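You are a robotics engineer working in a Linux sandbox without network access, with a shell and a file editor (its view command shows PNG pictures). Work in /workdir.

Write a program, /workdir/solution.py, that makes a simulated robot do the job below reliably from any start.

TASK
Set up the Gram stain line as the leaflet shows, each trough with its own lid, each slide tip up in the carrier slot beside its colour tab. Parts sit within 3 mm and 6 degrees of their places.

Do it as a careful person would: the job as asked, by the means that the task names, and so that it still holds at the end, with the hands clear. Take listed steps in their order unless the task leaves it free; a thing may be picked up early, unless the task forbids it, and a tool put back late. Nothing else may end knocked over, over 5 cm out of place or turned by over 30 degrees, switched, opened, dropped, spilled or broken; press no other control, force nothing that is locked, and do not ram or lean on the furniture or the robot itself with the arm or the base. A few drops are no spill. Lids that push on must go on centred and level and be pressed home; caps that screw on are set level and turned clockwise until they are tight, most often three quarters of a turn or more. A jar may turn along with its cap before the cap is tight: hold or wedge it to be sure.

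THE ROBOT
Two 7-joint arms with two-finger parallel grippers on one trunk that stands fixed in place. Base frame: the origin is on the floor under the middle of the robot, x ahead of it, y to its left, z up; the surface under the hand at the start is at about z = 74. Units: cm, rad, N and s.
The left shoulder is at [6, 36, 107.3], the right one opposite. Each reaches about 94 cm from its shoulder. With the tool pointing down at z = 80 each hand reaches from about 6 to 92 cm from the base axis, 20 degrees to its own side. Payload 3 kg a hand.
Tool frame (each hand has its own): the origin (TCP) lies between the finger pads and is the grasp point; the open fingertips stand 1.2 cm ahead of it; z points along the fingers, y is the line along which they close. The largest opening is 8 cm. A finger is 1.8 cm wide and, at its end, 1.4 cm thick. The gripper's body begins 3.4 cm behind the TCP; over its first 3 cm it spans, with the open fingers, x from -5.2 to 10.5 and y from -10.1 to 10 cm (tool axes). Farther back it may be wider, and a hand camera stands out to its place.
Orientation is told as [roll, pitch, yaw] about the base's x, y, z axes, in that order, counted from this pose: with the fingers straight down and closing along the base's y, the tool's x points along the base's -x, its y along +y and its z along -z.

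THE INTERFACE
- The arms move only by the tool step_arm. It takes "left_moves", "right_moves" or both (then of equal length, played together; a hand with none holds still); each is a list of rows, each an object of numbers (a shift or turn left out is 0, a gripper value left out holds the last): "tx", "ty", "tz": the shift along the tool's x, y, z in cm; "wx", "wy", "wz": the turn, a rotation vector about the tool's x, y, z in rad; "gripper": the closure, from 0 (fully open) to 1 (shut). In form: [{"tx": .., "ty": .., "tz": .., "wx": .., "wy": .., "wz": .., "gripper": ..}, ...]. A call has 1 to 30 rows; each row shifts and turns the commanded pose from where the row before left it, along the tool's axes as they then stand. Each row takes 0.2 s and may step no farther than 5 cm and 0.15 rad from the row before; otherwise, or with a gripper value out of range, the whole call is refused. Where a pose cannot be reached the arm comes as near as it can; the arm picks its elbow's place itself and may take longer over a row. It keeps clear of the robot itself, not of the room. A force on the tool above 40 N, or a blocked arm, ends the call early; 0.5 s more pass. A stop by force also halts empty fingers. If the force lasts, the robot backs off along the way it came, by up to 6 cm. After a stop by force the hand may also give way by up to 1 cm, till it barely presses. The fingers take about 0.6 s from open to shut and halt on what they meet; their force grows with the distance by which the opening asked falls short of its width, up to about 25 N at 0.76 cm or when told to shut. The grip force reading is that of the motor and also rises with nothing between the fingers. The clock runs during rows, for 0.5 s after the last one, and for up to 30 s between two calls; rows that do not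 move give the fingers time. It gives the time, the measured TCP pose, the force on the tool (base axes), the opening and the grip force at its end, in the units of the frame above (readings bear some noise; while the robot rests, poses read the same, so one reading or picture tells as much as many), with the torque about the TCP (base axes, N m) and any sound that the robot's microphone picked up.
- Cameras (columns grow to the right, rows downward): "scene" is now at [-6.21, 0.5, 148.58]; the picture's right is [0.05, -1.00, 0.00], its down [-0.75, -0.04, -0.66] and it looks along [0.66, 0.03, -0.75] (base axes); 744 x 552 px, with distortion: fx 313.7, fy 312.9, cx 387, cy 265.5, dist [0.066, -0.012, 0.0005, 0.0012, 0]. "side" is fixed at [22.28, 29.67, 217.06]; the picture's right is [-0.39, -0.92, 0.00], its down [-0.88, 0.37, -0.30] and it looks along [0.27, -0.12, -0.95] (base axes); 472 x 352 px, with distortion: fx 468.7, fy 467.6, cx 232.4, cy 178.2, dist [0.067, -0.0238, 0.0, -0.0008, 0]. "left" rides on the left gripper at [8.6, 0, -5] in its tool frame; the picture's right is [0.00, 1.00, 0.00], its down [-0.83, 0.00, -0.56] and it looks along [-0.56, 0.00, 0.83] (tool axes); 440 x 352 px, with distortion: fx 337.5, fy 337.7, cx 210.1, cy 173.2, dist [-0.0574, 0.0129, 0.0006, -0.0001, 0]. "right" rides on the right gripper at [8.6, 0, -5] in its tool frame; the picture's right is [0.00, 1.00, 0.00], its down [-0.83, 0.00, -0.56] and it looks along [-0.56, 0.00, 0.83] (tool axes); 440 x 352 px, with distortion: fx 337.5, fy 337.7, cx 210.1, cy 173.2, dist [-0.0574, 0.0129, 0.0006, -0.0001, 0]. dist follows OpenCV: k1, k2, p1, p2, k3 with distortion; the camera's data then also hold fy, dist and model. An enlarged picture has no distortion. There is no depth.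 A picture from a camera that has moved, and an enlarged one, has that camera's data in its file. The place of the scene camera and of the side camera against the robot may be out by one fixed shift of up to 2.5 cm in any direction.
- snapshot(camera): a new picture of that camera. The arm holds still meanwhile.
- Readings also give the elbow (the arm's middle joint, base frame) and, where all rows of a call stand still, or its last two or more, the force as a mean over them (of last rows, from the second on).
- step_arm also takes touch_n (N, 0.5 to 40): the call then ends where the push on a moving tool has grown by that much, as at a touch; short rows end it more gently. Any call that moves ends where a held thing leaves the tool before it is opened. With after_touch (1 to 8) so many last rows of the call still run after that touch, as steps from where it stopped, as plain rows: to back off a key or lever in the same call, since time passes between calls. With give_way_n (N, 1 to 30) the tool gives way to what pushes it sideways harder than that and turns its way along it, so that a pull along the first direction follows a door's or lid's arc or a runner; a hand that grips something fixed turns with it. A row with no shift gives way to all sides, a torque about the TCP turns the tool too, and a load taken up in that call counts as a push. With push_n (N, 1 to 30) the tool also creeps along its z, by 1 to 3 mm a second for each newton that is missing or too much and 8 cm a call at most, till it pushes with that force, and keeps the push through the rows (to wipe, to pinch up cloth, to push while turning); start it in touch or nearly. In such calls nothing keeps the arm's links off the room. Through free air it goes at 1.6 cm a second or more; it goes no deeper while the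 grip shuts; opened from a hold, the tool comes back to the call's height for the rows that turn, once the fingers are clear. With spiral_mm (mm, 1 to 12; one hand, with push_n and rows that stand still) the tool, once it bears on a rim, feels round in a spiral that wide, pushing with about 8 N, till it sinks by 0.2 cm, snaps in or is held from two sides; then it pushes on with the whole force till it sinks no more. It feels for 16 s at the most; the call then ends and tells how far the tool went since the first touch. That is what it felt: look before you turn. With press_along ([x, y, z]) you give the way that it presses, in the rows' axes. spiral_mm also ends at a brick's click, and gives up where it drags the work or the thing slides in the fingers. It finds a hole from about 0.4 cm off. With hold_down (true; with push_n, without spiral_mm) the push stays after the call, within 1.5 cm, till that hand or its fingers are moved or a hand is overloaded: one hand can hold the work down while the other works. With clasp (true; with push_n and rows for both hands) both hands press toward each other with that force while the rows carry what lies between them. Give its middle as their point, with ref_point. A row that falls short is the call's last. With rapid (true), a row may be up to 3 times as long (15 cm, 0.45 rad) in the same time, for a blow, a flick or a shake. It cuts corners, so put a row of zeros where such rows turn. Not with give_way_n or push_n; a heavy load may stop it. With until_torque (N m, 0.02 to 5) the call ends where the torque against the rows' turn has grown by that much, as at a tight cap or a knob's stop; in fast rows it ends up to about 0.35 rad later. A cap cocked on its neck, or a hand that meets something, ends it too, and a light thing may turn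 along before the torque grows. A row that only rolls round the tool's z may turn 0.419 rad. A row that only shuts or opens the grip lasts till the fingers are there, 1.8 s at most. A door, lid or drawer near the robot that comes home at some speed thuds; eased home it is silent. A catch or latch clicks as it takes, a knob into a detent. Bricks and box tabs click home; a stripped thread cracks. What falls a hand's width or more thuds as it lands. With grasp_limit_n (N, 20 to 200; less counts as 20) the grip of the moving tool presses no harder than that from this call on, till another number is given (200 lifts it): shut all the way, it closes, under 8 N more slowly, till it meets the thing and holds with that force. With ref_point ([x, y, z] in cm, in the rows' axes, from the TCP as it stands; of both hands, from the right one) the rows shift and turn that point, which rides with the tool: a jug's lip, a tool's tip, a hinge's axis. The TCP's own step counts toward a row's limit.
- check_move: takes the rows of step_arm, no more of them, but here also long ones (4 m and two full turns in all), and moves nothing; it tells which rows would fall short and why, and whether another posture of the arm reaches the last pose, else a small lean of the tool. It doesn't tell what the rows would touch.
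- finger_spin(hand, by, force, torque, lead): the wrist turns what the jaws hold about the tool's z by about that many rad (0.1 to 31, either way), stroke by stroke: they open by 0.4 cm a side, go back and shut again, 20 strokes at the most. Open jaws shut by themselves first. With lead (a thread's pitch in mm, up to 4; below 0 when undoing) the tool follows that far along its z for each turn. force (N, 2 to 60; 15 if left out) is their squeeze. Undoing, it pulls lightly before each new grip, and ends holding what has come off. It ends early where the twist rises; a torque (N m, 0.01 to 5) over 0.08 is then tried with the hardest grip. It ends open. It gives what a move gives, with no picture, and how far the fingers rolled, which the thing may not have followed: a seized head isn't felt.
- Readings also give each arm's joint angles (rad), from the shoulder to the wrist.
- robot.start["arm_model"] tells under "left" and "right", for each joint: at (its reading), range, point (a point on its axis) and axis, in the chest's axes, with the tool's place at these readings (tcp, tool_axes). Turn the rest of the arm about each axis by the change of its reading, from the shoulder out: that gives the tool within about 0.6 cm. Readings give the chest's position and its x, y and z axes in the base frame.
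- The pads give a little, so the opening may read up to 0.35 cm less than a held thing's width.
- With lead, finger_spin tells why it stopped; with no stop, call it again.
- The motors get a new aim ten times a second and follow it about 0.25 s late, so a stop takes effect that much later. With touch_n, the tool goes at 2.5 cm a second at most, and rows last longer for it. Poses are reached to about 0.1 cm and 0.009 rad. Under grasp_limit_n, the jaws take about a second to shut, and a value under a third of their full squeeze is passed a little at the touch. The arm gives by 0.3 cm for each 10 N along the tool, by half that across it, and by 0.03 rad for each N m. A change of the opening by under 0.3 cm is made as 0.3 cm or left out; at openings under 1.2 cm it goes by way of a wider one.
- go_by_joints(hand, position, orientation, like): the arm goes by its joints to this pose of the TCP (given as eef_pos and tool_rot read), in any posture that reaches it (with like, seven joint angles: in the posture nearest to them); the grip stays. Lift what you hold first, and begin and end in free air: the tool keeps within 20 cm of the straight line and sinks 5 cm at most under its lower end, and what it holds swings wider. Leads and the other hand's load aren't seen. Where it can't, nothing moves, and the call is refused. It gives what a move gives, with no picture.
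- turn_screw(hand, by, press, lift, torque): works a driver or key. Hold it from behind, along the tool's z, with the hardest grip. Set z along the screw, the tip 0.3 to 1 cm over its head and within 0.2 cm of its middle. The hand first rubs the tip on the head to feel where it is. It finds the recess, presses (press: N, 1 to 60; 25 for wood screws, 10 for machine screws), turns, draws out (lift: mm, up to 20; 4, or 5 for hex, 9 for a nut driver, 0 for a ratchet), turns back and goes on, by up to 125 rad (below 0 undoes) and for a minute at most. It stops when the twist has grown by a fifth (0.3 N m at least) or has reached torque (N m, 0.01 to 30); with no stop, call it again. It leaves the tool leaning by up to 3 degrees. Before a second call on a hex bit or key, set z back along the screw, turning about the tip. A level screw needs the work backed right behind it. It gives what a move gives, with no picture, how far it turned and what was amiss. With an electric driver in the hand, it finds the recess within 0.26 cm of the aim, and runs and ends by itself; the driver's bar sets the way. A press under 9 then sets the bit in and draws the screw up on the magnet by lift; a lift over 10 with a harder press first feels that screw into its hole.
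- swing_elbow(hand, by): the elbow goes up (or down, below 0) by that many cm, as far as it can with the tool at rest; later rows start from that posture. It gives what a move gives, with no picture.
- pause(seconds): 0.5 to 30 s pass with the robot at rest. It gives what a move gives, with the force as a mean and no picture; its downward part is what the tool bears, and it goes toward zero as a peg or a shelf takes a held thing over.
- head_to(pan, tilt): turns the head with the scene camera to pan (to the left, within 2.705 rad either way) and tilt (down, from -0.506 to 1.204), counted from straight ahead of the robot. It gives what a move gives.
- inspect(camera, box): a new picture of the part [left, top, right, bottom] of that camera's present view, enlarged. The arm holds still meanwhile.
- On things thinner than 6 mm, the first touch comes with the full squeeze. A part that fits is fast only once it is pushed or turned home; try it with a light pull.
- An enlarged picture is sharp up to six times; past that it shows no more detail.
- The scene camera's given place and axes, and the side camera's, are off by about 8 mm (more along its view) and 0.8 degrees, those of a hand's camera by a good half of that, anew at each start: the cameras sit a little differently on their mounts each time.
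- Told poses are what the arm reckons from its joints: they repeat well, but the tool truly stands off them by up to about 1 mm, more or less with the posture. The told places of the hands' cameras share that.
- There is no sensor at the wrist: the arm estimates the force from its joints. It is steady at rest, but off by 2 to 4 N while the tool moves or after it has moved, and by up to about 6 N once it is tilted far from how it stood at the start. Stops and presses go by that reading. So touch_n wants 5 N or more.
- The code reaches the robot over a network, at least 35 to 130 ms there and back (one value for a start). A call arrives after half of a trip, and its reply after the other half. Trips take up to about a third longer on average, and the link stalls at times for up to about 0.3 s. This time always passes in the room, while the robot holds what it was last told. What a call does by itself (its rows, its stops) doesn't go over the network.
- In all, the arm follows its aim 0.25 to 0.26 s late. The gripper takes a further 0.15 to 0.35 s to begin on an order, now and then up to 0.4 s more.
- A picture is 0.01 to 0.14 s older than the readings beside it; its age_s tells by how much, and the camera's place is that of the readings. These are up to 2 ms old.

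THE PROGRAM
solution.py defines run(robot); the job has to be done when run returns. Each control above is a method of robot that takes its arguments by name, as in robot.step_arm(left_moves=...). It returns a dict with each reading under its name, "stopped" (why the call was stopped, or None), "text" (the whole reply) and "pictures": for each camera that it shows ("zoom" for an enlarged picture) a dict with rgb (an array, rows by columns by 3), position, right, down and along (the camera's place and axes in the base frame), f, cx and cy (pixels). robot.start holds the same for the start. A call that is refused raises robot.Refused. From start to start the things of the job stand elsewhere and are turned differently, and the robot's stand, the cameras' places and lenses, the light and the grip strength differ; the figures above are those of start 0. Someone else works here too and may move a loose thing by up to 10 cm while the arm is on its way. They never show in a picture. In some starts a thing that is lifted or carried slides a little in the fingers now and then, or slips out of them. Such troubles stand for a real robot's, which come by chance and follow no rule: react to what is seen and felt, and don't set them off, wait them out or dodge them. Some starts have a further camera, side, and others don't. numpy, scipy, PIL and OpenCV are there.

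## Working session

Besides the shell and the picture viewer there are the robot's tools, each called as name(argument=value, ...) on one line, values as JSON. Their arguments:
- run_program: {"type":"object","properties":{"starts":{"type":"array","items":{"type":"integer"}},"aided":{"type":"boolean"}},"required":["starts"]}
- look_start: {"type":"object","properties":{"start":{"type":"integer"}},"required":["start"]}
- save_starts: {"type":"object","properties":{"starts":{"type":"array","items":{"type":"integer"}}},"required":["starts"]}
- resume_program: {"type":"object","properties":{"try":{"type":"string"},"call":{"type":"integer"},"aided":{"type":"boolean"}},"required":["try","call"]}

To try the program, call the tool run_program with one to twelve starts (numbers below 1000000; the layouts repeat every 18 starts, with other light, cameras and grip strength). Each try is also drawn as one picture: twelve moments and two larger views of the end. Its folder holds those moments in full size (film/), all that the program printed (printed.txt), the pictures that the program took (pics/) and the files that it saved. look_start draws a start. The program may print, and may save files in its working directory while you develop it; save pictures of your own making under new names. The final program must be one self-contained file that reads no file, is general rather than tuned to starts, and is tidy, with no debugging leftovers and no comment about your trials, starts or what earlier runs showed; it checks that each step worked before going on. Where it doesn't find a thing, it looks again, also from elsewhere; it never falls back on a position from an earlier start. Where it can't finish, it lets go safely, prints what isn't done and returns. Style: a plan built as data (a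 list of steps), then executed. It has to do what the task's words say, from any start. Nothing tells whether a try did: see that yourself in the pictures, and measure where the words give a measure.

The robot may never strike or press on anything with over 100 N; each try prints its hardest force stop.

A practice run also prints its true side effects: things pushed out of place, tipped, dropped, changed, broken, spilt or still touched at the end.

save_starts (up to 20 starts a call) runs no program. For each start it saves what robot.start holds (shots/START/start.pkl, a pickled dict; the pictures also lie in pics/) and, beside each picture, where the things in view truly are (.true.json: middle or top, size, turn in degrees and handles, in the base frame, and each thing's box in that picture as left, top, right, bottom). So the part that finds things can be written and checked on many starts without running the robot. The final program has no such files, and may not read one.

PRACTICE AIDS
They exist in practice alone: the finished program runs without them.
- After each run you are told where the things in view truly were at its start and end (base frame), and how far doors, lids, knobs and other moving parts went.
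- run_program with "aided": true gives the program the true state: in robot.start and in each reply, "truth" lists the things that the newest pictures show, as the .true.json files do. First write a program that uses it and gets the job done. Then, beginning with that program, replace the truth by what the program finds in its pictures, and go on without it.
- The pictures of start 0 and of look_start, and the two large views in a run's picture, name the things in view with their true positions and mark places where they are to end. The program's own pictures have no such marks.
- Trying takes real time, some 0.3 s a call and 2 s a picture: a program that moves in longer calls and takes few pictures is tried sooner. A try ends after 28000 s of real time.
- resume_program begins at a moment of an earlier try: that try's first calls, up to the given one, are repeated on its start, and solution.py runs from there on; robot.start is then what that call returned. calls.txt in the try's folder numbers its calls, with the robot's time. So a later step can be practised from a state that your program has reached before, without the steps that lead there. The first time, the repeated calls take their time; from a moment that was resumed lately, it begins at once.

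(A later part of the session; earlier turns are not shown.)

View /workdir/tmp/m0.png

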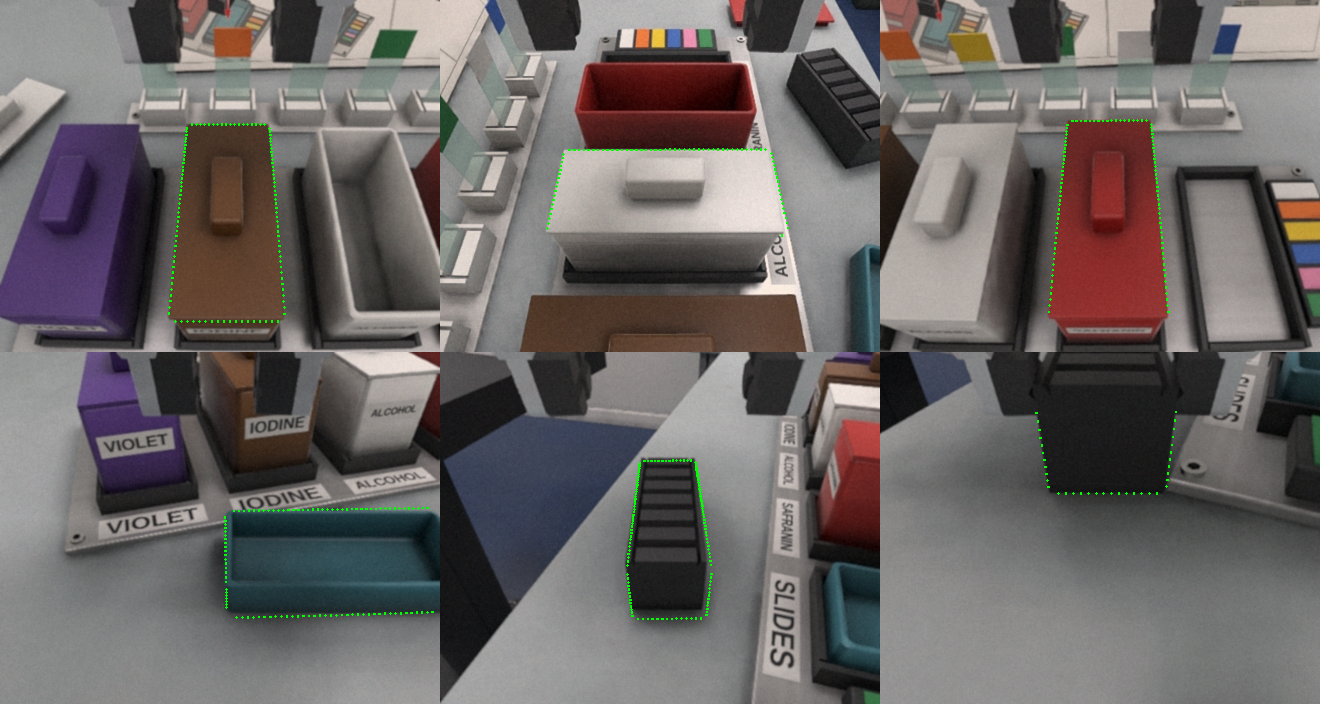

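```bash
cd /workdir && ls && wc -l src/*.py && cat src/a_head.py src/b_shapes.py
```

```text
__pycache__
build.sh
dev.py
devtail.py
lib0.py
meas.py
mont.py
ov.py
pics
pm.py
py
runs
shots
solution.py
src
start0
tmp
   78 src/a_head.py
  119 src/b_shapes.py
  314 src/c_vision.py
  186 src/d_hand.py
   70 src/e_parts.py
  191 src/f_scene.py
  290 src/g_job.py
 1248 total
"""Sets up the Gram stain line: troughs, lids, drip pan, carrier and slides, in the leaflet's order.

Lengths are in cm, angles in rad, and poses are 4 x 4 matrices. Every part is found by fitting the
outline of its shape to a picture. The rack serves as the target that calibrates the cameras.
"""
import heapq
import itertools
from collections import namedtuple
from functools import lru_cache

import cv2
import numpy as np
from scipy.optimize import linear_sum_assignment
from scipy.spatial.transform import Rotation


# ---------------------------------------------------------------- poses

def pose(shift=(0, 0, 0), turn=(0, 0, 0)):
    """The pose with this position and this rotation vector."""
    result = np.eye(4)
    result[:3, :3] = cv2.Rodrigues(np.array(turn, float))[0]
    result[:3, 3] = shift
    return result


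def flat(x, y, z, yaw=0.0):
    return pose((x, y, z), (0, 0, yaw))


def nudge(six):
    return pose(six[:3], six[3:6])


def inv(frame):
    result = np.eye(4)
    result[:3, :3] = frame[:3, :3].T
    result[:3, 3] = -frame[:3, :3].T @ frame[:3, 3]
    return result


def apply(frame, points):
    return np.asarray(points, float) @ frame[:3, :3].T + frame[:3, 3]


def turn_of(frame):
    return Rotation.from_matrix(frame[:3, :3]).as_rotvec()


def yaw_of(frame):
    return float(np.arctan2(frame[1, 0], frame[0, 0]))


def tilt_of(frame):
    return float(np.arctan2(np.hypot(*frame[:2, 2]), frame[2, 2]))


def wrap(angle, period=2 * np.pi):
    return (angle + period / 2) % period - period / 2


def raised(frame, height):
    return pose((0, 0, height)) @ frame


def unit(vectors):
    return vectors / (np.linalg.norm(vectors, axis=-1, keepdims=True) + 1e-12)


def ramp(values, zero, one):
    return np.clip((values - zero) / (one - zero), 0, 1)


def span(half, step):
    count = int(round(half / step))
    return np.arange(-count, count + 1) * step


# ---------------------------------------------------------------- shapes

Block = namedtuple("Block", "low high colour upright_radius level_radius", defaults=(None, 0.0, 0.0))


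def block(length, width, bottom, top, colour=None, x=0.0, y=0.0, radii=(0.0, 0.0)):
    return Block(np.array([x - length / 2, y - width / 2, bottom]),
                 np.array([x + length / 2, y + width / 2, top]), colour, *radii)


class Shape:
    """A thing made of blocks, with points strung along the edges of the blocks that have a colour."""

    def __init__(self, blocks, spacing=0.25):
        self.blocks = blocks
        self.lows = np.array([b.low for b in blocks])
        self.highs = np.array([b.high for b in blocks])
        self.colours = np.array([b.colour or "" for b in blocks])
        self.colour = blocks[-1].colour
        self.corners = np.array([list(itertools.product(*zip(b.low, b.high))) for b in blocks])
        rows = []
        for index, b in enumerate(blocks):
            for axis, ends in itertools.product(range(3), itertools.product((-1, 1), repeat=2)):
                trim = max(b.upright_radius, 0.15)
                length = b.high[axis] - b.low[axis] - 2 * trim
                if b.colour is None or length < 0.3:
                    continue
                normals = np.delete(np.eye(3), axis, 0) * np.array(ends)[:, None]
                middle = (b.low + b.high) / 2 + normals.sum(0) * (b.high - b.low) / 2
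                radius = b.upright_radius if axis == 2 else b.level_radius
                count, along, edge = int(np.ceil(length / spacing)), np.eye(3)[axis], len(rows)
                for offset in ((np.arange(count) + 0.5) / count - 0.5) * length:
                    rows.append((middle + offset * along, along, *normals, radius, b.colour, edge))
        if rows:
            self.points, self.alongs, self.firsts, self.seconds, self.radii, self.tints, self.edges = map(
                np.array, zip(*rows))

    def cast(self, eye, targets, grow=0.0):
        """For the rays from the eye through the targets: how far on (1 = the target) they first hit, and what."""
        rays = (targets - eye)[:, None, :] + 1e-9
        near, far = (self.lows - grow - eye) / rays, (self.highs + grow - eye) / rays
        enter, leave = np.minimum(near, far).max(2), np.maximum(near, far).min(2)
        enter = np.where((enter < leave) & (enter > 0), enter, np.inf)
        return enter.min(1), enter.argmin(1)

    def distance(self, points):
        """The least distance between the blocks and points given in the shape's frame."""
        beyond = np.maximum(self.lows - points[:, None], points[:, None] - self.highs).clip(0)
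        return float(np.sqrt((beyond ** 2).sum(2).min()))


def gap(shape, place, other, other_place, enough=3.0):
    """The distance between two shapes, up to `enough`. The edges of the second one must bear points."""
    relative = inv(place) @ other_place
    corners = apply(relative, other.corners).reshape(-1, 3)
    if max((corners.min(0) - shape.highs.max(0)).max(), (shape.lows.min(0) - corners.max(0)).max()) > enough:
        return enough
    return min(enough, shape.distance(np.vstack([corners, apply(relative, other.points)])),
               other.distance(apply(inv(relative), shape.corners).reshape(-1, 3)))


# The frame of a thing lies in the middle of its underside; that of the rack on the floor of its middle bay.
BENCH_HEIGHT = 74.0
PLATE = 0.5
RIM = 1.12
BAYS = [7.6 * (2 - index) for index in range(5)]
TAB_ROW = -20.1
SLOTS = [1.5 * (2.5 - index) for index in range(6)]
HOLDERS = [5.6 * (2.5 - index) for index in range(6)]
SLIDE_FOOT = 0.8


def rack_shape():
    blocks = [block(9.52, 3.34, 0, 1.0, "black", y=TAB_ROW)]
    for y, side in itertools.product(BAYS, (-1, 1)):
        for bottom, top, wall in ((0, RIM - 0.3, 0.44), (RIM - 0.3, RIM, 0.32)):
            blocks.append(block(11.75, wall, bottom, top, "black", y=y + side * (5.76 - wall) / 2))
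            blocks.append(block(wall, 5.76, bottom, top, "black", x=side * (11.75 - wall) / 2, y=y))
    return Shape(blocks, 0.6)


def trough_shape(colour):
    labels = [block(0.02, 3.86, 3.33, 4.53, "label", x=x) for x in (-5.42, 5.42) if colour != "white"]
    return Shape(labels + [block(10.8, 4.8, 0, 6.0, colour, radii=(0.42, 0.1))])


def pan_shape(colour):
    return Shape([block(10.8, 4.8, 0, 2.2, colour, radii=(0.32, 0.1))])


def carrier_shape(colour):
    return Shape([block(9.9, 3.6, 0, 3.4, colour)])


def lid_shape(colour):
    return Shape([block(10.1, 4.1, 0, 0.7, colour), block(10.8, 4.8, 0.7, 1.0, colour, radii=(0.1, 0.07)),
                  block(3.6, 1.4, 1.0, 2.6, colour, radii=(0.1, 0.07))])


def slide_shape(colour):
    return Shape([block(0.1, 2.6, 0, 5.4, "glass"), block(0.1, 2.6, 5.4, 7.6, colour)], 0.12)


def finger_blocks(opening):
    taper = ((1.4, -0.9, 1.2), (1.8, -1.7, -0.9), (2.25, -2.6, -1.7), (2.7, -3.4, -2.6))
    return [block(1.8, thickness, back, front, y=side * (opening + thickness) / 2)
            for side in (-1, 1) for thickness, back, front in taper]


RACK = rack_shape()
RACK_PLATE = Shape([block(14.2, 40.7, -PLATE, -0.1, "white", x=-0.7, y=-1.35)], 1.0)
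STAND = Shape([block(3.25, 34.7, 0, 0.3, "white")] + [block(2.25, 3.6, 0.3, 2.4, "white", y=y) for y in HOLDERS], 0.4)
LEAFLET = Shape([block(0.3, 42, 0, 30, "paper")], 1.0)
LEAFLET_LEAN = pose(turn=(0, 0.52, 0))
# The gripper without its fingers, in the tool's frame: body, cable block, camera and wrist.
PALM = Shape([block(4.1, 20.4, -11, -3.4), block(3.2, 3.6, -8.3, -4.4, x=-3.6),
              block(9.1, 2.8, -8.2, -4.7, x=6.55), block(10, 10, -22, -11)])
```

```bash
cd /workdir && cat src/c_vision.py
```

```text
# ---------------------------------------------------------------- seeing

# Hue (degrees), its tolerance and the least saturation, once the bench has been balanced to grey.
HUES = {"red": (1, 11, 0.4), "brown": (27, 13, 0.3), "purple": (270, 28, 0.25), "teal": (188, 22, 0.25),
        "green": (135, 32, 0.3), "pink": (331, 20, 0.2), "blue": (225, 20, 0.3), "yellow": (47, 11, 0.4),
        "orange": (22, 11, 0.45)}
# Brightness and two colour differences, the latter weighted up because shading leaves them alone.
CONTRAST_AXES = np.array([[0.33, 0.34, 0.33], [1.2, 0, -1.2], [0.8, -1.6, 0.8]], np.float32)

Outline = namedtuple("Outline", "points alongs outwards colours edges")


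def likeness(rgb, colour):
    """How well balanced pixels (the bench is 1, 1, 1) agree with a colour, from 0 to 1."""
    high, low, light = rgb.max(-1), rgb.min(-1), rgb.mean(-1)
    saturation = (high - low) / (high + 0.06)
    if colour == "black":
        return ramp(light, 0.68, 0.45) * ramp(saturation, 0.4, 0.22)
    warmth = (rgb[..., 0] - rgb[..., 2]) / (light + 0.06)
    if colour == "white":
        return ramp(warmth, 0.015, 0.06) * ramp(saturation, 0.3, 0.2) * ramp(light, 0.35, 0.55)
    if colour == "paper":
        return ramp(warmth, 0.055, 0.09)
    if colour == "label":
        return ramp(saturation, 0.35, 0.2) * ramp(light, 0.3, 0.45)
    if colour == "glass":
        return ramp(light, 0.3, 0.45)
    hue = cv2.cvtColor(rgb.reshape(-1, 1, 3), cv2.COLOR_RGB2HSV)[:, 0, 0].reshape(light.shape)
    middle, tolerance, least = HUES[colour]
    off = np.abs(wrap(hue - middle, 360))
    return ramp(off, 1.4 * tolerance, 0.8 * tolerance) * ramp(saturation, 0.6 * least, least)


def contrast(first, second):
    """The difference between two colours, as a share of their brightness."""
    return np.linalg.norm((first - second) @ CONTRAST_AXES.T, axis=-1) / ((first + second).mean(-1) / 2 + 0.25)


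def camera_pose(picture):
    axes = np.column_stack([picture["right"], picture["down"], picture["along"]])
    return pose(picture["position"], Rotation.from_matrix(axes).as_rotvec())


class View:
    """A picture, balanced so that the bench is grey, and the camera that took it."""

    def __init__(self, picture, correction, bench_colour):
        self.told = camera_pose(picture)
        self.pose = self.told @ correction
        self.focal = np.array([picture["f"], picture.get("fy", picture["f"])])
        self.centre = np.array([picture["cx"], picture["cy"]])
        self.distortion = np.array(picture.get("dist", np.zeros(5)), float)
        self.rgb = (picture["rgb"] / np.asarray(bench_colour)).astype(np.float32)
        self.size = np.array(self.rgb.shape[1::-1])
        self.things = []
        self.blurred = {}

    def project(self, points, frame=None):
        """The pixels of points given in the base frame, or in `frame` as seen from the camera."""
        seen = apply(inv(self.pose) if frame is None else frame, points)
        plane = np.clip(seen[..., :2] / np.maximum(seen[..., 2:], 1e-3), -2, 2)
        x, y = plane[..., 0], plane[..., 1]
        k1, k2, p1, p2, k3 = self.distortion
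        r = np.minimum(x * x + y * y, 2.5)
        gain = 1 + r * (k1 + r * (k2 + r * k3))
        bent = [x * gain + 2 * p1 * x * y + p2 * (r + 2 * x * x), y * gain + p1 * (r + 2 * y * y) + 2 * p2 * x * y]
        return np.stack(bent, -1) * self.focal + self.centre

    def contains(self, pixels, border=3):
        return ((pixels >= border) & (pixels <= self.size - 1 - border)).all(-1)

    def pixel_size(self, point):
        return float(np.linalg.norm(point - self.pose[:3, 3]) / self.focal[0])

    def sample(self, pixels, blur):
        """The colours of the blurred picture at these pixels."""
        blur = round(blur * 5) / 5
        if blur not in self.blurred:
            self.blurred[blur] = cv2.GaussianBlur(self.rgb, (0, 0), blur)
        spots = np.asarray(pixels, np.float32).reshape(-1, 2)
        padded = np.resize(spots, (len(spots) // 1024 + 1, 1024, 2))
        values = cv2.remap(self.blurred[blur], padded, None, cv2.INTER_LINEAR, borderMode=cv2.BORDER_REPLICATE)
        return values.reshape(-1, 3)[:len(spots)].reshape(pixels.shape[:-1] + (3,))

    def hidden(self, points, beside, owner):
        """Which points on a shape's edges lie behind other known things, or have one of their colour right beside."""
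        result = np.zeros(len(points), bool)
        for shape, place in self.things:
            if shape is not owner:
                local = inv(place)
                eye = apply(local, self.pose[:3, 3])
                result |= shape.cast(eye, apply(local, points), 0.08)[0] < 0.985
                if shape.colour == owner.colour and shape is not RACK_PLATE:
                    result |= shape.cast(eye, apply(local, beside))[0] < 1.06
        return result

    def silhouette(self, shape, place, level, middle, half, cell):
        """A map of the level plane round `middle`, with ones where the shape covers it as seen from the camera."""
        eye, corners = self.pose[:3, 3], apply(place, shape.corners)
        spots = eye[:2] + (corners[..., :2] - eye[:2]) * (eye[2] - level) / np.maximum(eye[2] - corners[..., 2:], 1)
        count = int(round(half / cell))
        mask = np.zeros((2 * count + 1, 2 * count + 1), np.uint8)
        for polygon in ((spots - middle)[..., ::-1] / cell + count).clip(-9999, 9999):
            cv2.fillConvexPoly(mask, cv2.convexHull((16 * polygon).astype(np.int32)), 1, shift=4)
        return mask


def match(view, shape, place, reach, yaws, cell=0.4):
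    """Shifts a shape by up to `reach` and turns it by each yaw till its colour fills its silhouette and ends there.

    Returns the best pose and its score, which is 1 at the most.
    """
    colour, middle, level = shape.colour, place[:2, 3], place[2, 3]
    eye, top = view.pose[:3, 3], apply(place, shape.corners)[..., 2].max()
    stretch = (eye[2] - level) / max(eye[2] - top, 5)
    half = stretch * np.linalg.norm(shape.corners[..., :2], axis=-1).max() + 3 * cell
    half = cell * np.ceil((half + (stretch - 1) * np.linalg.norm(middle - eye[:2])) / cell)
    axis = span(reach + half, cell)
    ground = np.stack(np.broadcast_arrays(middle[0] + axis[:, None], middle[1] + axis, level), -1)
    pixels = view.project(ground)
    blur = max(0.6, 0.3 * cell / view.pixel_size(place[:3, 3]))
    fill = (likeness(view.sample(pixels, blur), colour) * view.contains(pixels, 0)).astype(np.float32)
    for other, other_place in view.things:
        if other is not shape and (colour in other.colours or other is LEAFLET):
            fill *= 1 - view.silhouette(other, other_place, level, middle, axis[-1], cell)
    best = (place, 0.0)
    for yaw in yaws if fill.sum() * cell ** 2 > 12 else ():
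        turned = pose(place[:3, 3]) @ pose(turn=(0, 0, yaw)) @ pose(turn=turn_of(place))
        inside = view.silhouette(shape, turned, level, middle, half, cell)
        band = cv2.dilate(inside, np.ones((5, 5), np.uint8)) - inside
        scores = cv2.matchTemplate(fill, (inside / inside.sum() - band / band.sum()).astype(np.float32), cv2.TM_CCORR)
        if scores.max() > best[1]:
            shift = (np.array(np.unravel_index(scores.argmax(), scores.shape)) - len(scores) // 2) * cell
            best = (pose((*shift, 0)) @ turned, float(scores.max()))
    return best


def outline(view, shape, place):
    """The points of a shape's edges at which its colour ends in this view, in the shape's frame."""
    eye = apply(inv(place), view.pose[:3, 3])
    rays = unit(shape.points - eye)
    keep = np.flatnonzero((rays * shape.firsts).sum(1) * (rays * shape.seconds).sum(1) < 0)
    corners, alongs, radii = shape.points[keep], shape.alongs[keep], shape.radii[keep, None]
    away = shape.firsts[keep] + shape.seconds[keep]
    outwards = unit(np.cross(alongs, rays[keep]))
    outwards *= np.sign((outwards * away).sum(1, keepdims=True))
    colours = shape.tints[keep]
    beside = corners + outwards * max(0.04, 2 * view.pixel_size(place[:3, 3]))
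    reach, struck = shape.cast(eye, beside)
    covered = shape.cast(eye, corners, -0.01)[0] < 0.995
    merged = np.isfinite(reach) & (shape.colours[struck] == colours)
    points = corners + radii * (outwards - away)
    world = apply(place, points)
    shown = ~covered & ~merged & view.contains(view.project(world)) & ~view.hidden(world, apply(place, beside), shape)
    return Outline(points[shown], alongs[shown], outwards[shown], colours[shown], shape.edges[keep][shown])


def edge_normals(view, line, seen):
    """The pixels of an outline and the unit vectors in the picture that point out of it."""
    pixels = view.project(line.points, seen)
    along = unit(view.project(line.points + 0.02 * line.alongs, seen) - pixels)
    normals = along[:, ::-1] * [1, -1]
    outward = view.project(line.points + 0.02 * line.outwards, seen) - pixels
    return pixels, normals * np.where((normals * outward).sum(1) < 0, -1, 1)[:, None]


def plausibility(colours, inner, outer):
    """How far what is seen on the two sides of an edge suits the colour that should end there."""
    result = np.zeros(inner.shape[:-1], np.float32)
    for colour in set(colours):
        own = colours == colour
        doubt = {"white": 0.5, "glass": 0.0}.get(colour, 0.85)
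        result[own] = (0.1 + 0.9 * likeness(inner[own], colour)) * (1 - doubt * likeness(outer[own], colour))
    return result


def rate(view, shape, place, trials, slack, most=120):
    """Rates trial poses near `place` from 0 to 1, by the edges found within `slack` pixels of their outline."""
    line = outline(view, shape, place)
    if len(line.points) < 8:
        return np.zeros(len(trials))
    line = Outline(*(field[::len(line.points) // most + 1] for field in line))
    camera = inv(view.pose)
    normals = edge_normals(view, line, camera @ place)[1][:, None, :]
    moved = np.einsum("tij,nj->nti", trials[:, :3, :3], line.points) + trials[:, :3, 3]
    pixels = view.project(moved, camera)
    inner, outer = (view.sample(pixels + side * slack * normals, max(0.8, 0.45 * slack)) for side in (-1, 1))
    step = contrast(inner, outer)
    clear = np.where(np.isin(line.colours, ("white", "glass")), 0.08, 0.35)[:, None]
    evidence = step / (step + 0.3 * clear) * plausibility(line.colours, inner, outer)
    return (evidence * view.contains(pixels, 0)).mean(0)


def narrow_down(view, shape, locate, spread):
    """A rough search for the parameters, expected within `spread` of zero, that `locate` turns into a shape's pose."""
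    random = np.random.default_rng(0)
    best = np.zeros(len(spread))
    for width, slack in ((1.2, 9), (0.6, 6), (0.3, 4), (0.15, 3)):
        trials = np.vstack([best, best + width * np.asarray(spread) * random.standard_normal((300, len(spread)))])
        scores = rate(view, shape, locate(best), np.array([locate(trial) for trial in trials]), slack)
        best = trials[(scores - 0.004 * ((trials / np.maximum(spread, 1e-6)) ** 2).sum(1)).argmax()]
    return best


def find_edges(view, line, seen, reach):
    """Looks across an outline for the true edge: its pixels, the normals and a weight for each."""
    pixels, normals = edge_normals(view, line, seen)
    offsets = span(reach + 1, 0.5)
    across = pixels[:, None] + offsets[:, None] * normals[:, None]
    lengthwise = span(3, 1)[:, None] * (normals[:, ::-1] * [1, -1])[:, None]
    profile = view.sample(across[:, :, None] + lengthwise[:, None], 0.6).mean(2)
    change = np.linalg.norm((profile[:, 2:] - profile[:, :-2]) @ CONTRAST_AXES.T, axis=-1)
    strength = change / (profile.mean((1, 2))[:, None] + 0.25)
    spots, offsets = across[:, 2:-2], offsets[2:-2]
    before, here, after = strength[:, :-2], strength[:, 1:-1], strength[:, 2:]
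    suits = plausibility(line.colours, *(view.sample(spots + side * normals[:, None], 0.8) for side in (-2.2, 2.2)))
    merit = (here > before) * (here >= after) * np.sqrt(here) * suits * np.exp(-0.5 * (offsets / reach) ** 2)
    best = (np.arange(len(pixels)), merit.argmax(1))
    fraction = 0.5 * (after[best] - before[best]) / np.maximum(2 * here[best] - after[best] - before[best], 1e-6)
    found = pixels + (offsets[best[1]] + 0.5 * np.clip(fraction, -0.5, 0.5))[:, None] * normals
    weights = ramp(here[best], 0.008, 0.03) * ramp(suits[best], 0.03, 0.3) * (merit[best] > 0)
    return found, normals, weights * view.contains(found)


def fit(sights, spread, reaches=(5, 3, 2), start=None):
    """Finds the parameters that lay outlines on edges.

    A sight is (view, shape, locate); locate(parameters) gives the poses of the camera and of the shape.
    The parameters are expected within `spread` of zero. Returns them, and for each sight the share of
    its outline that lies on an edge.
    """
    spread = np.asarray(spread, float)
    free = np.flatnonzero(spread)
    values = np.zeros(len(spread)) if start is None else np.array(start, float)

    def misses(parameters):
        parts = []
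        for (view, _, locate), (line, found, normals, _) in zip(sights, matches):
            camera, place = locate(parameters)
            parts.append(((view.project(line.points, inv(camera) @ place) - found) * normals).sum(1))
        return parts

    for reach in reaches:
        matches = []
        for view, shape, locate in sights:
            camera, place = locate(values)
            line = outline(view, shape, view.pose @ inv(camera) @ place)
            edges = (find_edges(view, line, inv(camera) @ place, reach) if len(line.points)
                     else (np.zeros((0, 2)), np.zeros((0, 2)), np.zeros(0)))
            matches.append((line, *edges))
        # The points of one edge err together, so that a long edge counts no more than eight points do.
        trust = np.concatenate([weights / np.maximum((line.edges == line.edges[:, None]).sum(1) / 8, 1)
                                for line, _, _, weights in matches])
        for scale in (0.5 * reach, 0.35 * reach, 0.25 * reach, 0.25 * reach):
            miss = np.concatenate(misses(values))
            slopes = np.column_stack([(np.concatenate(misses(values + 1e-4 * np.eye(len(spread))[k])) - miss) / 1e-4
                                      for k in free])
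            weighted = slopes.T * (0.5 * trust / (1 + (miss / scale) ** 2))
            stiffness = 1 / spread[free] ** 2
            values[free] -= np.linalg.solve(weighted @ slopes + np.diag(stiffness),
                                            weighted @ miss + stiffness * values[free])
    shares = [float((match[3] * (np.abs(miss) < 1.3)).sum() / max(len(miss), 20))
              for match, miss in zip(matches, misses(values))]
    return values, shares


def settle(view, shape, place, spread, reaches=(4, 3, 2)):
    """Fits a shape that stands within `spread` of a pose. Returns its pose and the share of its outline that fits."""
    values, shares = fit([(view, shape, lambda v: (view.pose, place @ nudge(v)))], spread, reaches)
    return place @ nudge(values), shares[0]


def track(view, shape, place, spread, pivot=None):
    """As settle, for a shape whose outline may lie many pixels off. The spread is along the axes of the pivot."""
    pivot = place if pivot is None else pivot
    offset = inv(pivot) @ place
    sights = [(view, shape, lambda v: (view.pose, pivot @ nudge(v) @ offset))]
    values, shares = fit(sights, spread)
    if shares[0] < 0.85:
        start = narrow_down(view, shape, lambda v: pivot @ nudge(v) @ offset, spread)
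        far_values, far_shares = fit(sights, spread, start=start)
        if far_shares[0] > shares[0] + 0.12:
            values, shares = far_values, far_shares
    return pivot @ nudge(values) @ offset, shares[0]


def displacement(view, shape, first, second):
    """How many pixels the outline of a shape moves across itself between two poses, at its 15 % that move most."""
    line, camera = outline(view, shape, second), inv(view.pose)
    pixels, normals = edge_normals(view, line, camera @ second)
    return np.quantile(np.abs(((view.project(line.points, camera @ first) - pixels) * normals).sum(1)), 0.85)


def read_colours(view, patches, names):
    """Shares out the colour names among patches of points. Returns them in that order, and the poorest likeness."""
    table = np.array([[likeness(view.sample(view.project(patch), 1.0), name).mean() for name in names]
                      for patch in patches])
    rows, columns = linear_sum_assignment(-table)
    return [names[column] for column in columns], table[rows, columns].min()


def search(view, shape, middles, reach):
    """Looks for an upright shape, turned any way, within `reach` of the poses. Returns the best pose and its merit."""
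    half_turn = np.arange(12) * np.pi / 12
    leads = sorted((match(view, shape, middle, reach, half_turn, 0.5) for middle in middles), key=lambda m: -m[1])
    best = (None, 0.0)
    for place, score in leads[:3]:
        if score > 0.25:
            place, score = match(view, shape, place, 1.5, span(0.2, 0.04), 0.25)
            place, share = settle(view, shape, place, (0.4, 0.4, 0, 0, 0, 0.05), (6, 4, 2))
            best = max(best, (place, score * share), key=lambda m: m[1])
    return best
```

```bash
cd /workdir && cat src/d_hand.py src/e_parts.py
```

```text
# ---------------------------------------------------------------- moving

DOWN = pose(turn=(0, np.pi, 0))
CAMERA_MOUNT = pose((8.615, 0, -5), (0, -0.5968, 0)) @ flat(0, 0, 0, np.pi / 2)
FULL_OPENING = 8.0
TOUCH = 7.0


class Trouble(Exception):
    """Something did not go as it should."""


def tool_pose(x, y, z, roll=0.0, pitch=0.0, yaw=0.0):
    return pose((x, y, z), Rotation.from_euler("xyz", (roll, pitch, yaw)).as_rotvec()) @ DOWN


def backed(tool, distance):
    return tool @ pose((0, 0, -distance))


def at_height(frame, height):
    return raised(frame, height - frame[2, 3])


def rows_between(poses):
    steps = [inv(before) @ after for before, after in zip(poses, poses[1:])]
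    return [dict(zip(("tx", "ty", "tz", "wx", "wy", "wz"), map(float, (*step[:3, 3], *turn_of(step)))))
            for step in steps]


@lru_cache(maxsize=None)
def gripper_shape(opening):
    return Shape(PALM.blocks + finger_blocks(opening))


class Camera:
    """What is known about one camera: how it sits on its mount and how it shows the bench."""

    def __init__(self):
        self.correction = np.eye(4)
        self.bench_colour = np.ones(3)

    def view(self, picture):
        return View(picture, self.correction, self.bench_colour)

    def balance(self, picture, points):
        """Takes the prevailing colour at these points for that of the bench."""
        view = View(picture, self.correction, np.ones(3))
        pixels = view.project(points)
        colours = view.sample(pixels, 1.5)[view.contains(pixels)]
        if len(colours) < 20:
            return
        chosen = colours
        for tolerance in (0.5, 0.25, 0.15):
            apart = contrast(colours / np.median(chosen, 0).clip(1), np.ones(3))
            chosen = colours[apart <= max(tolerance, np.quantile(apart, 0.2))]
        self.bench_colour = chosen.mean(0).clip(1)


class Hand:
    """One arm with its gripper and camera. `aim` is the pose that the tool was last sent to."""

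    def __init__(self, robot, name):
        self.robot, self.name = robot, name
        self.side = 1 if name == "left" else -1
        self.shoulder = np.add(robot.start["chest position"], robot.start["arm_model"][name]["point"][0])
        self.rest = tool_pose(self.shoulder[0] + 26, self.shoulder[1] + 14 * self.side, BENCH_HEIGHT + 30)
        self.camera = Camera()
        self.load = self.held = self.origin = None
        self.read(robot.start)
        self.aim = self.measured

    def read(self, reply):
        self.measured = tool_pose(*reply[self.name + "_eef_pos"], *reply[self.name + "_tool_rot"])
        self.opening = reply[self.name + "_opening"]
        self.elbow = np.array(reply[self.name + "_elbow"])

    def shape(self):
        return gripper_shape(round(self.opening, 1))

    def easy_yaw(self, tool):
        """The yaw at which the wrist stands in the middle of its range."""
        x, y = tool[:2, 3] - self.shoulder[:2]
        return np.arctan2(y, x) - self.side * np.pi / 4

    def coordinates(self, tool):
        roll, pitch, yaw = Rotation.from_matrix((tool @ DOWN)[:3, :3]).as_euler("xyz")
        easy = self.easy_yaw(tool)
        return np.array([*tool[:3, 3], roll, pitch, easy + wrap(yaw - easy)])

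    def strain(self, tool):
        """How awkward a tool pose is for the arm: 0 if it is easy, infinite if it is out of reach."""
        flange = backed(tool, 20.7)[:3, 3] - self.shoulder
        along = flange @ tool[:3, 2]
        stretch = np.hypot(along, np.linalg.norm(flange - along * tool[:3, 2]) - 8.8)
        twist = abs(wrap(yaw_of(tool @ DOWN) - self.easy_yaw(tool)))
        if stretch > 70.5 or twist > 2.6:
            return np.inf
        return float(1.5 * ramp(stretch, 66, 70.5) + 2 * ramp(stretch, 28, 18) + 1.5 * ramp(twist, 1.6, 2.6))

    def leg(self, start, end, stride):
        """The poses along a straight way that begins and ends gently and never winds the wrist past its range."""
        first, last = self.coordinates(start), self.coordinates(end)
        length = max(np.linalg.norm((last - first)[:3]) / stride, np.linalg.norm((last - first)[3:]) / 0.125)
        if length < 0.002:
            return []
        count = int(np.ceil(length)) + 2
        speeds = np.minimum(np.arange(1, count + 1), np.arange(count, 0, -1)).clip(max=3)
        return [tool_pose(*(first + share * (last - first))) for share in np.cumsum(speeds) / speeds.sum()]

    def can_follow(self, waypoints):
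        poses = [self.aim]
        for waypoint in waypoints:
            way = self.leg(poses[-1], waypoint, 20)
            poses += way[:-1][3::8] + [waypoint]
        reply = self.robot.check_move(**{self.name + "_moves": rows_between(poses)[:30]})
        return "fall short" not in reply["text"]

    def play(self, poses, opening=None, **options):
        """Takes the tool through the poses. Returns whether a touch ended that."""
        rows = rows_between([self.aim] + poses)
        if opening is not None:
            rows[0]["gripper"] = float(1 - opening / FULL_OPENING)
        reply = self.robot.step_arm(**{self.name + "_moves": rows}, **options)
        self.read(reply)
        miss = inv(poses[-1]) @ self.measured
        short = np.linalg.norm(miss[:3, 3]) > 0.6 or np.linalg.norm(turn_of(miss)) > 0.04
        self.aim = self.measured if reply["stopped"] or short else poses[-1]
        if reply["stopped"] and "left the tool" in reply["stopped"]:
            raise Trouble(f"it slipped out of the {self.name} hand")
        if reply["stopped"] and "touch_n" in options:
            return True
        if reply["stopped"] or short:
            raise Trouble(f"the {self.name} arm was stopped or fell short ({reply['stopped']})")
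        return False

    def move(self, waypoints, stride=4.5, opening=None):
        """Goes through the waypoints in free air."""
        queue, start = [], self.aim
        for waypoint in waypoints:
            way, start = self.leg(start, waypoint, stride), waypoint
            if queue and len(queue) + len(way) > 29:
                self.play(queue, opening)
                queue = []
            queue += way
            while len(queue) > 29:
                self.play(queue[:29], opening)
                queue = queue[29:]
        self.play(queue + [start], opening)

    def feel(self, waypoints, stride=0.5, touch=TOUCH):
        """Goes slowly through the waypoints. Returns whether it met something on the way."""
        corners, poses = [self.coordinates(tool) for tool in [self.aim] + waypoints], []
        for first, last in zip(corners, corners[1:]):
            count = int(max(np.linalg.norm((last - first)[:3]) / stride, np.linalg.norm((last - first)[3:]) / 0.04)) + 1
            poses += [tool_pose(*(first + share * (last - first))) for share in np.arange(1, count + 1) / count]
        return any(self.play(poses[index:index + 30], touch_n=touch) for index in range(0, len(poses), 30))

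    def feel_round(self):
        """Presses the load down lightly and feels in a spiral for the way in."""
        self.read(self.robot.step_arm(**{self.name + "_moves": [{}, {}]}, push_n=10, spiral_mm=5,
                                      press_along=[-float(share) for share in self.aim[2, :3]]))
        self.aim = self.measured

    def raise_elbow(self):
        """The elbow drifts to one side as the arm works, till a joint runs out of range. This swings it up again."""
        ahead, elbow = unit((backed(self.aim, 20.7)[:3, 3] - self.shoulder)[:2]), self.elbow - self.shoulder
        if abs(ahead[0] * elbow[1] - ahead[1] * elbow[0]) > 8:
            self.read(self.robot.swing_elbow(hand=self.name, by=40))

    def grip(self, opening, **options):
        row = {"gripper": float(np.clip(1 - opening / FULL_OPENING, 0, 1))}
        self.read(self.robot.step_arm(**{self.name + "_moves": [row]}, **options))

    def picture(self):
        """A picture from the hand's camera. Its pose also tells that of the tool, more finely than the readings."""
        picture = self.robot.snapshot(camera=self.name)["pictures"][self.name]
        self.aim = camera_pose(picture) @ inv(CAMERA_MOUNT)
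        return picture

    def facing(self, target, distance, yaw, pitch):
        """The tool pose from which the camera looks straight at a point."""
        tool = tool_pose(0, 0, 0, 0, pitch, yaw)
        return pose(target - apply(tool @ CAMERA_MOUNT, (0, 0, distance))) @ tool


# ---------------------------------------------------------------- the parts

HALF_TURN = flat(0, 0, 0, np.pi)

Grip = namedtuple("Grip", "tcp width cost")
# entry: how deep the part sinks into its seat; room: how much wider the fingers open; squeeze: their force limit.
Kind = namedtuple("Kind", "make_shape grips entry room squeeze", defaults=(1.2, 200))


def grips(width, tips, offsets, yaw=0.0, cost=0.0):
    """Ways to take a part by two faces `width` apart, with the fingertips down to the height `tips` on it."""
    result = []
    for offset, lean in itertools.product(offsets, (0, -0.1, 0.1, -0.2, 0.2, -0.3, 0.3, -0.42, 0.42)):
        tcp = tool_pose(offset, 0, tips + 1.2 * np.cos(lean) + 0.9 * abs(np.sin(lean)), 0, lean, yaw)
        result += [Grip(side @ tcp, width, cost + 3 * abs(lean) + 0.1 * abs(offset)) for side in (np.eye(4), HALF_TURN)]
    return result


KINDS = {
    "trough": Kind(trough_shape, grips(4.8, 4.1, (0, -1.7, 1.7, -3.3, 3.3)), RIM),
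    "lid": Kind(lid_shape, grips(1.4, 1.25, (0, -0.8, 0.8)) + grips(3.6, 1.25, (0,), np.pi / 2, 0.8), 0.7),
    "drip pan": Kind(pan_shape,
                     grips(4.8, 1.35, (0, -3.3, 3.3)) + grips(0.3, 1.35, (-5.25, 5.25), np.pi / 2), RIM),
    "carrier": Kind(carrier_shape,
                    grips(3.6, 2.2, (0, -2, 2, -4, 4)) + grips(3.6, 2.65, (0, -2, 2, -4, 4), cost=1), 1.9, room=0.8),
    "slide": Kind(slide_shape, grips(2.6, 5.95, (0,)), 3.0, squeeze=20),
}

# The part of this kind and colour goes to `seat`, which is a pose on the rack, once `after` is in its place.
Step = namedtuple("Step", "kind colour seat after")


def make_plan(tab_colours):
    """The leaflet's steps. The slides go in from the far slot to the near one, each beside the tab of its colour."""
    stains = list(zip(("purple", "brown", "white", "red"), BAYS))
    return ([Step("trough", colour, flat(0, bay, 0), None) for colour, bay in stains]
            + [Step("lid", colour, flat(0, bay, 5.3), ("trough", colour)) for colour, bay in stains]
            + [Step("drip pan", "teal", flat(0, BAYS[4], 0), None),
               Step("carrier", "black", flat(0, BAYS[4], 0.3), ("drip pan", "teal"))]
            + [Step("slide", colour, flat(slot, BAYS[4], 0.7), ("carrier", "black"))
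               for colour, slot in zip(tab_colours, SLOTS)])


class Part:
    """A loose part and its step of the plan. `place` is where it was last seen, and None while it is in a hand."""

    def __init__(self, step):
        self.step, self.kind = step, KINDS[step.kind]
        self.name = f"{step.colour} {step.kind}"
        self.shape = self.kind.make_shape(step.colour)
        self.is_slide = step.kind == "slide"
        self.place = None
        self.lost = False
        self.seated = False
        self.tried = []


def lowest(shape, place):
    return apply(place, shape.corners)[..., 2].min()


def highest(shape, place):
    return apply(place, shape.corners)[..., 2].max()


def turned_like(place, reference):
    """The pose, or the same turned end for end, whichever is more like the reference."""
    return place if place[:3, 0] @ reference[:3, 0] >= 0 else place @ HALF_TURN
```

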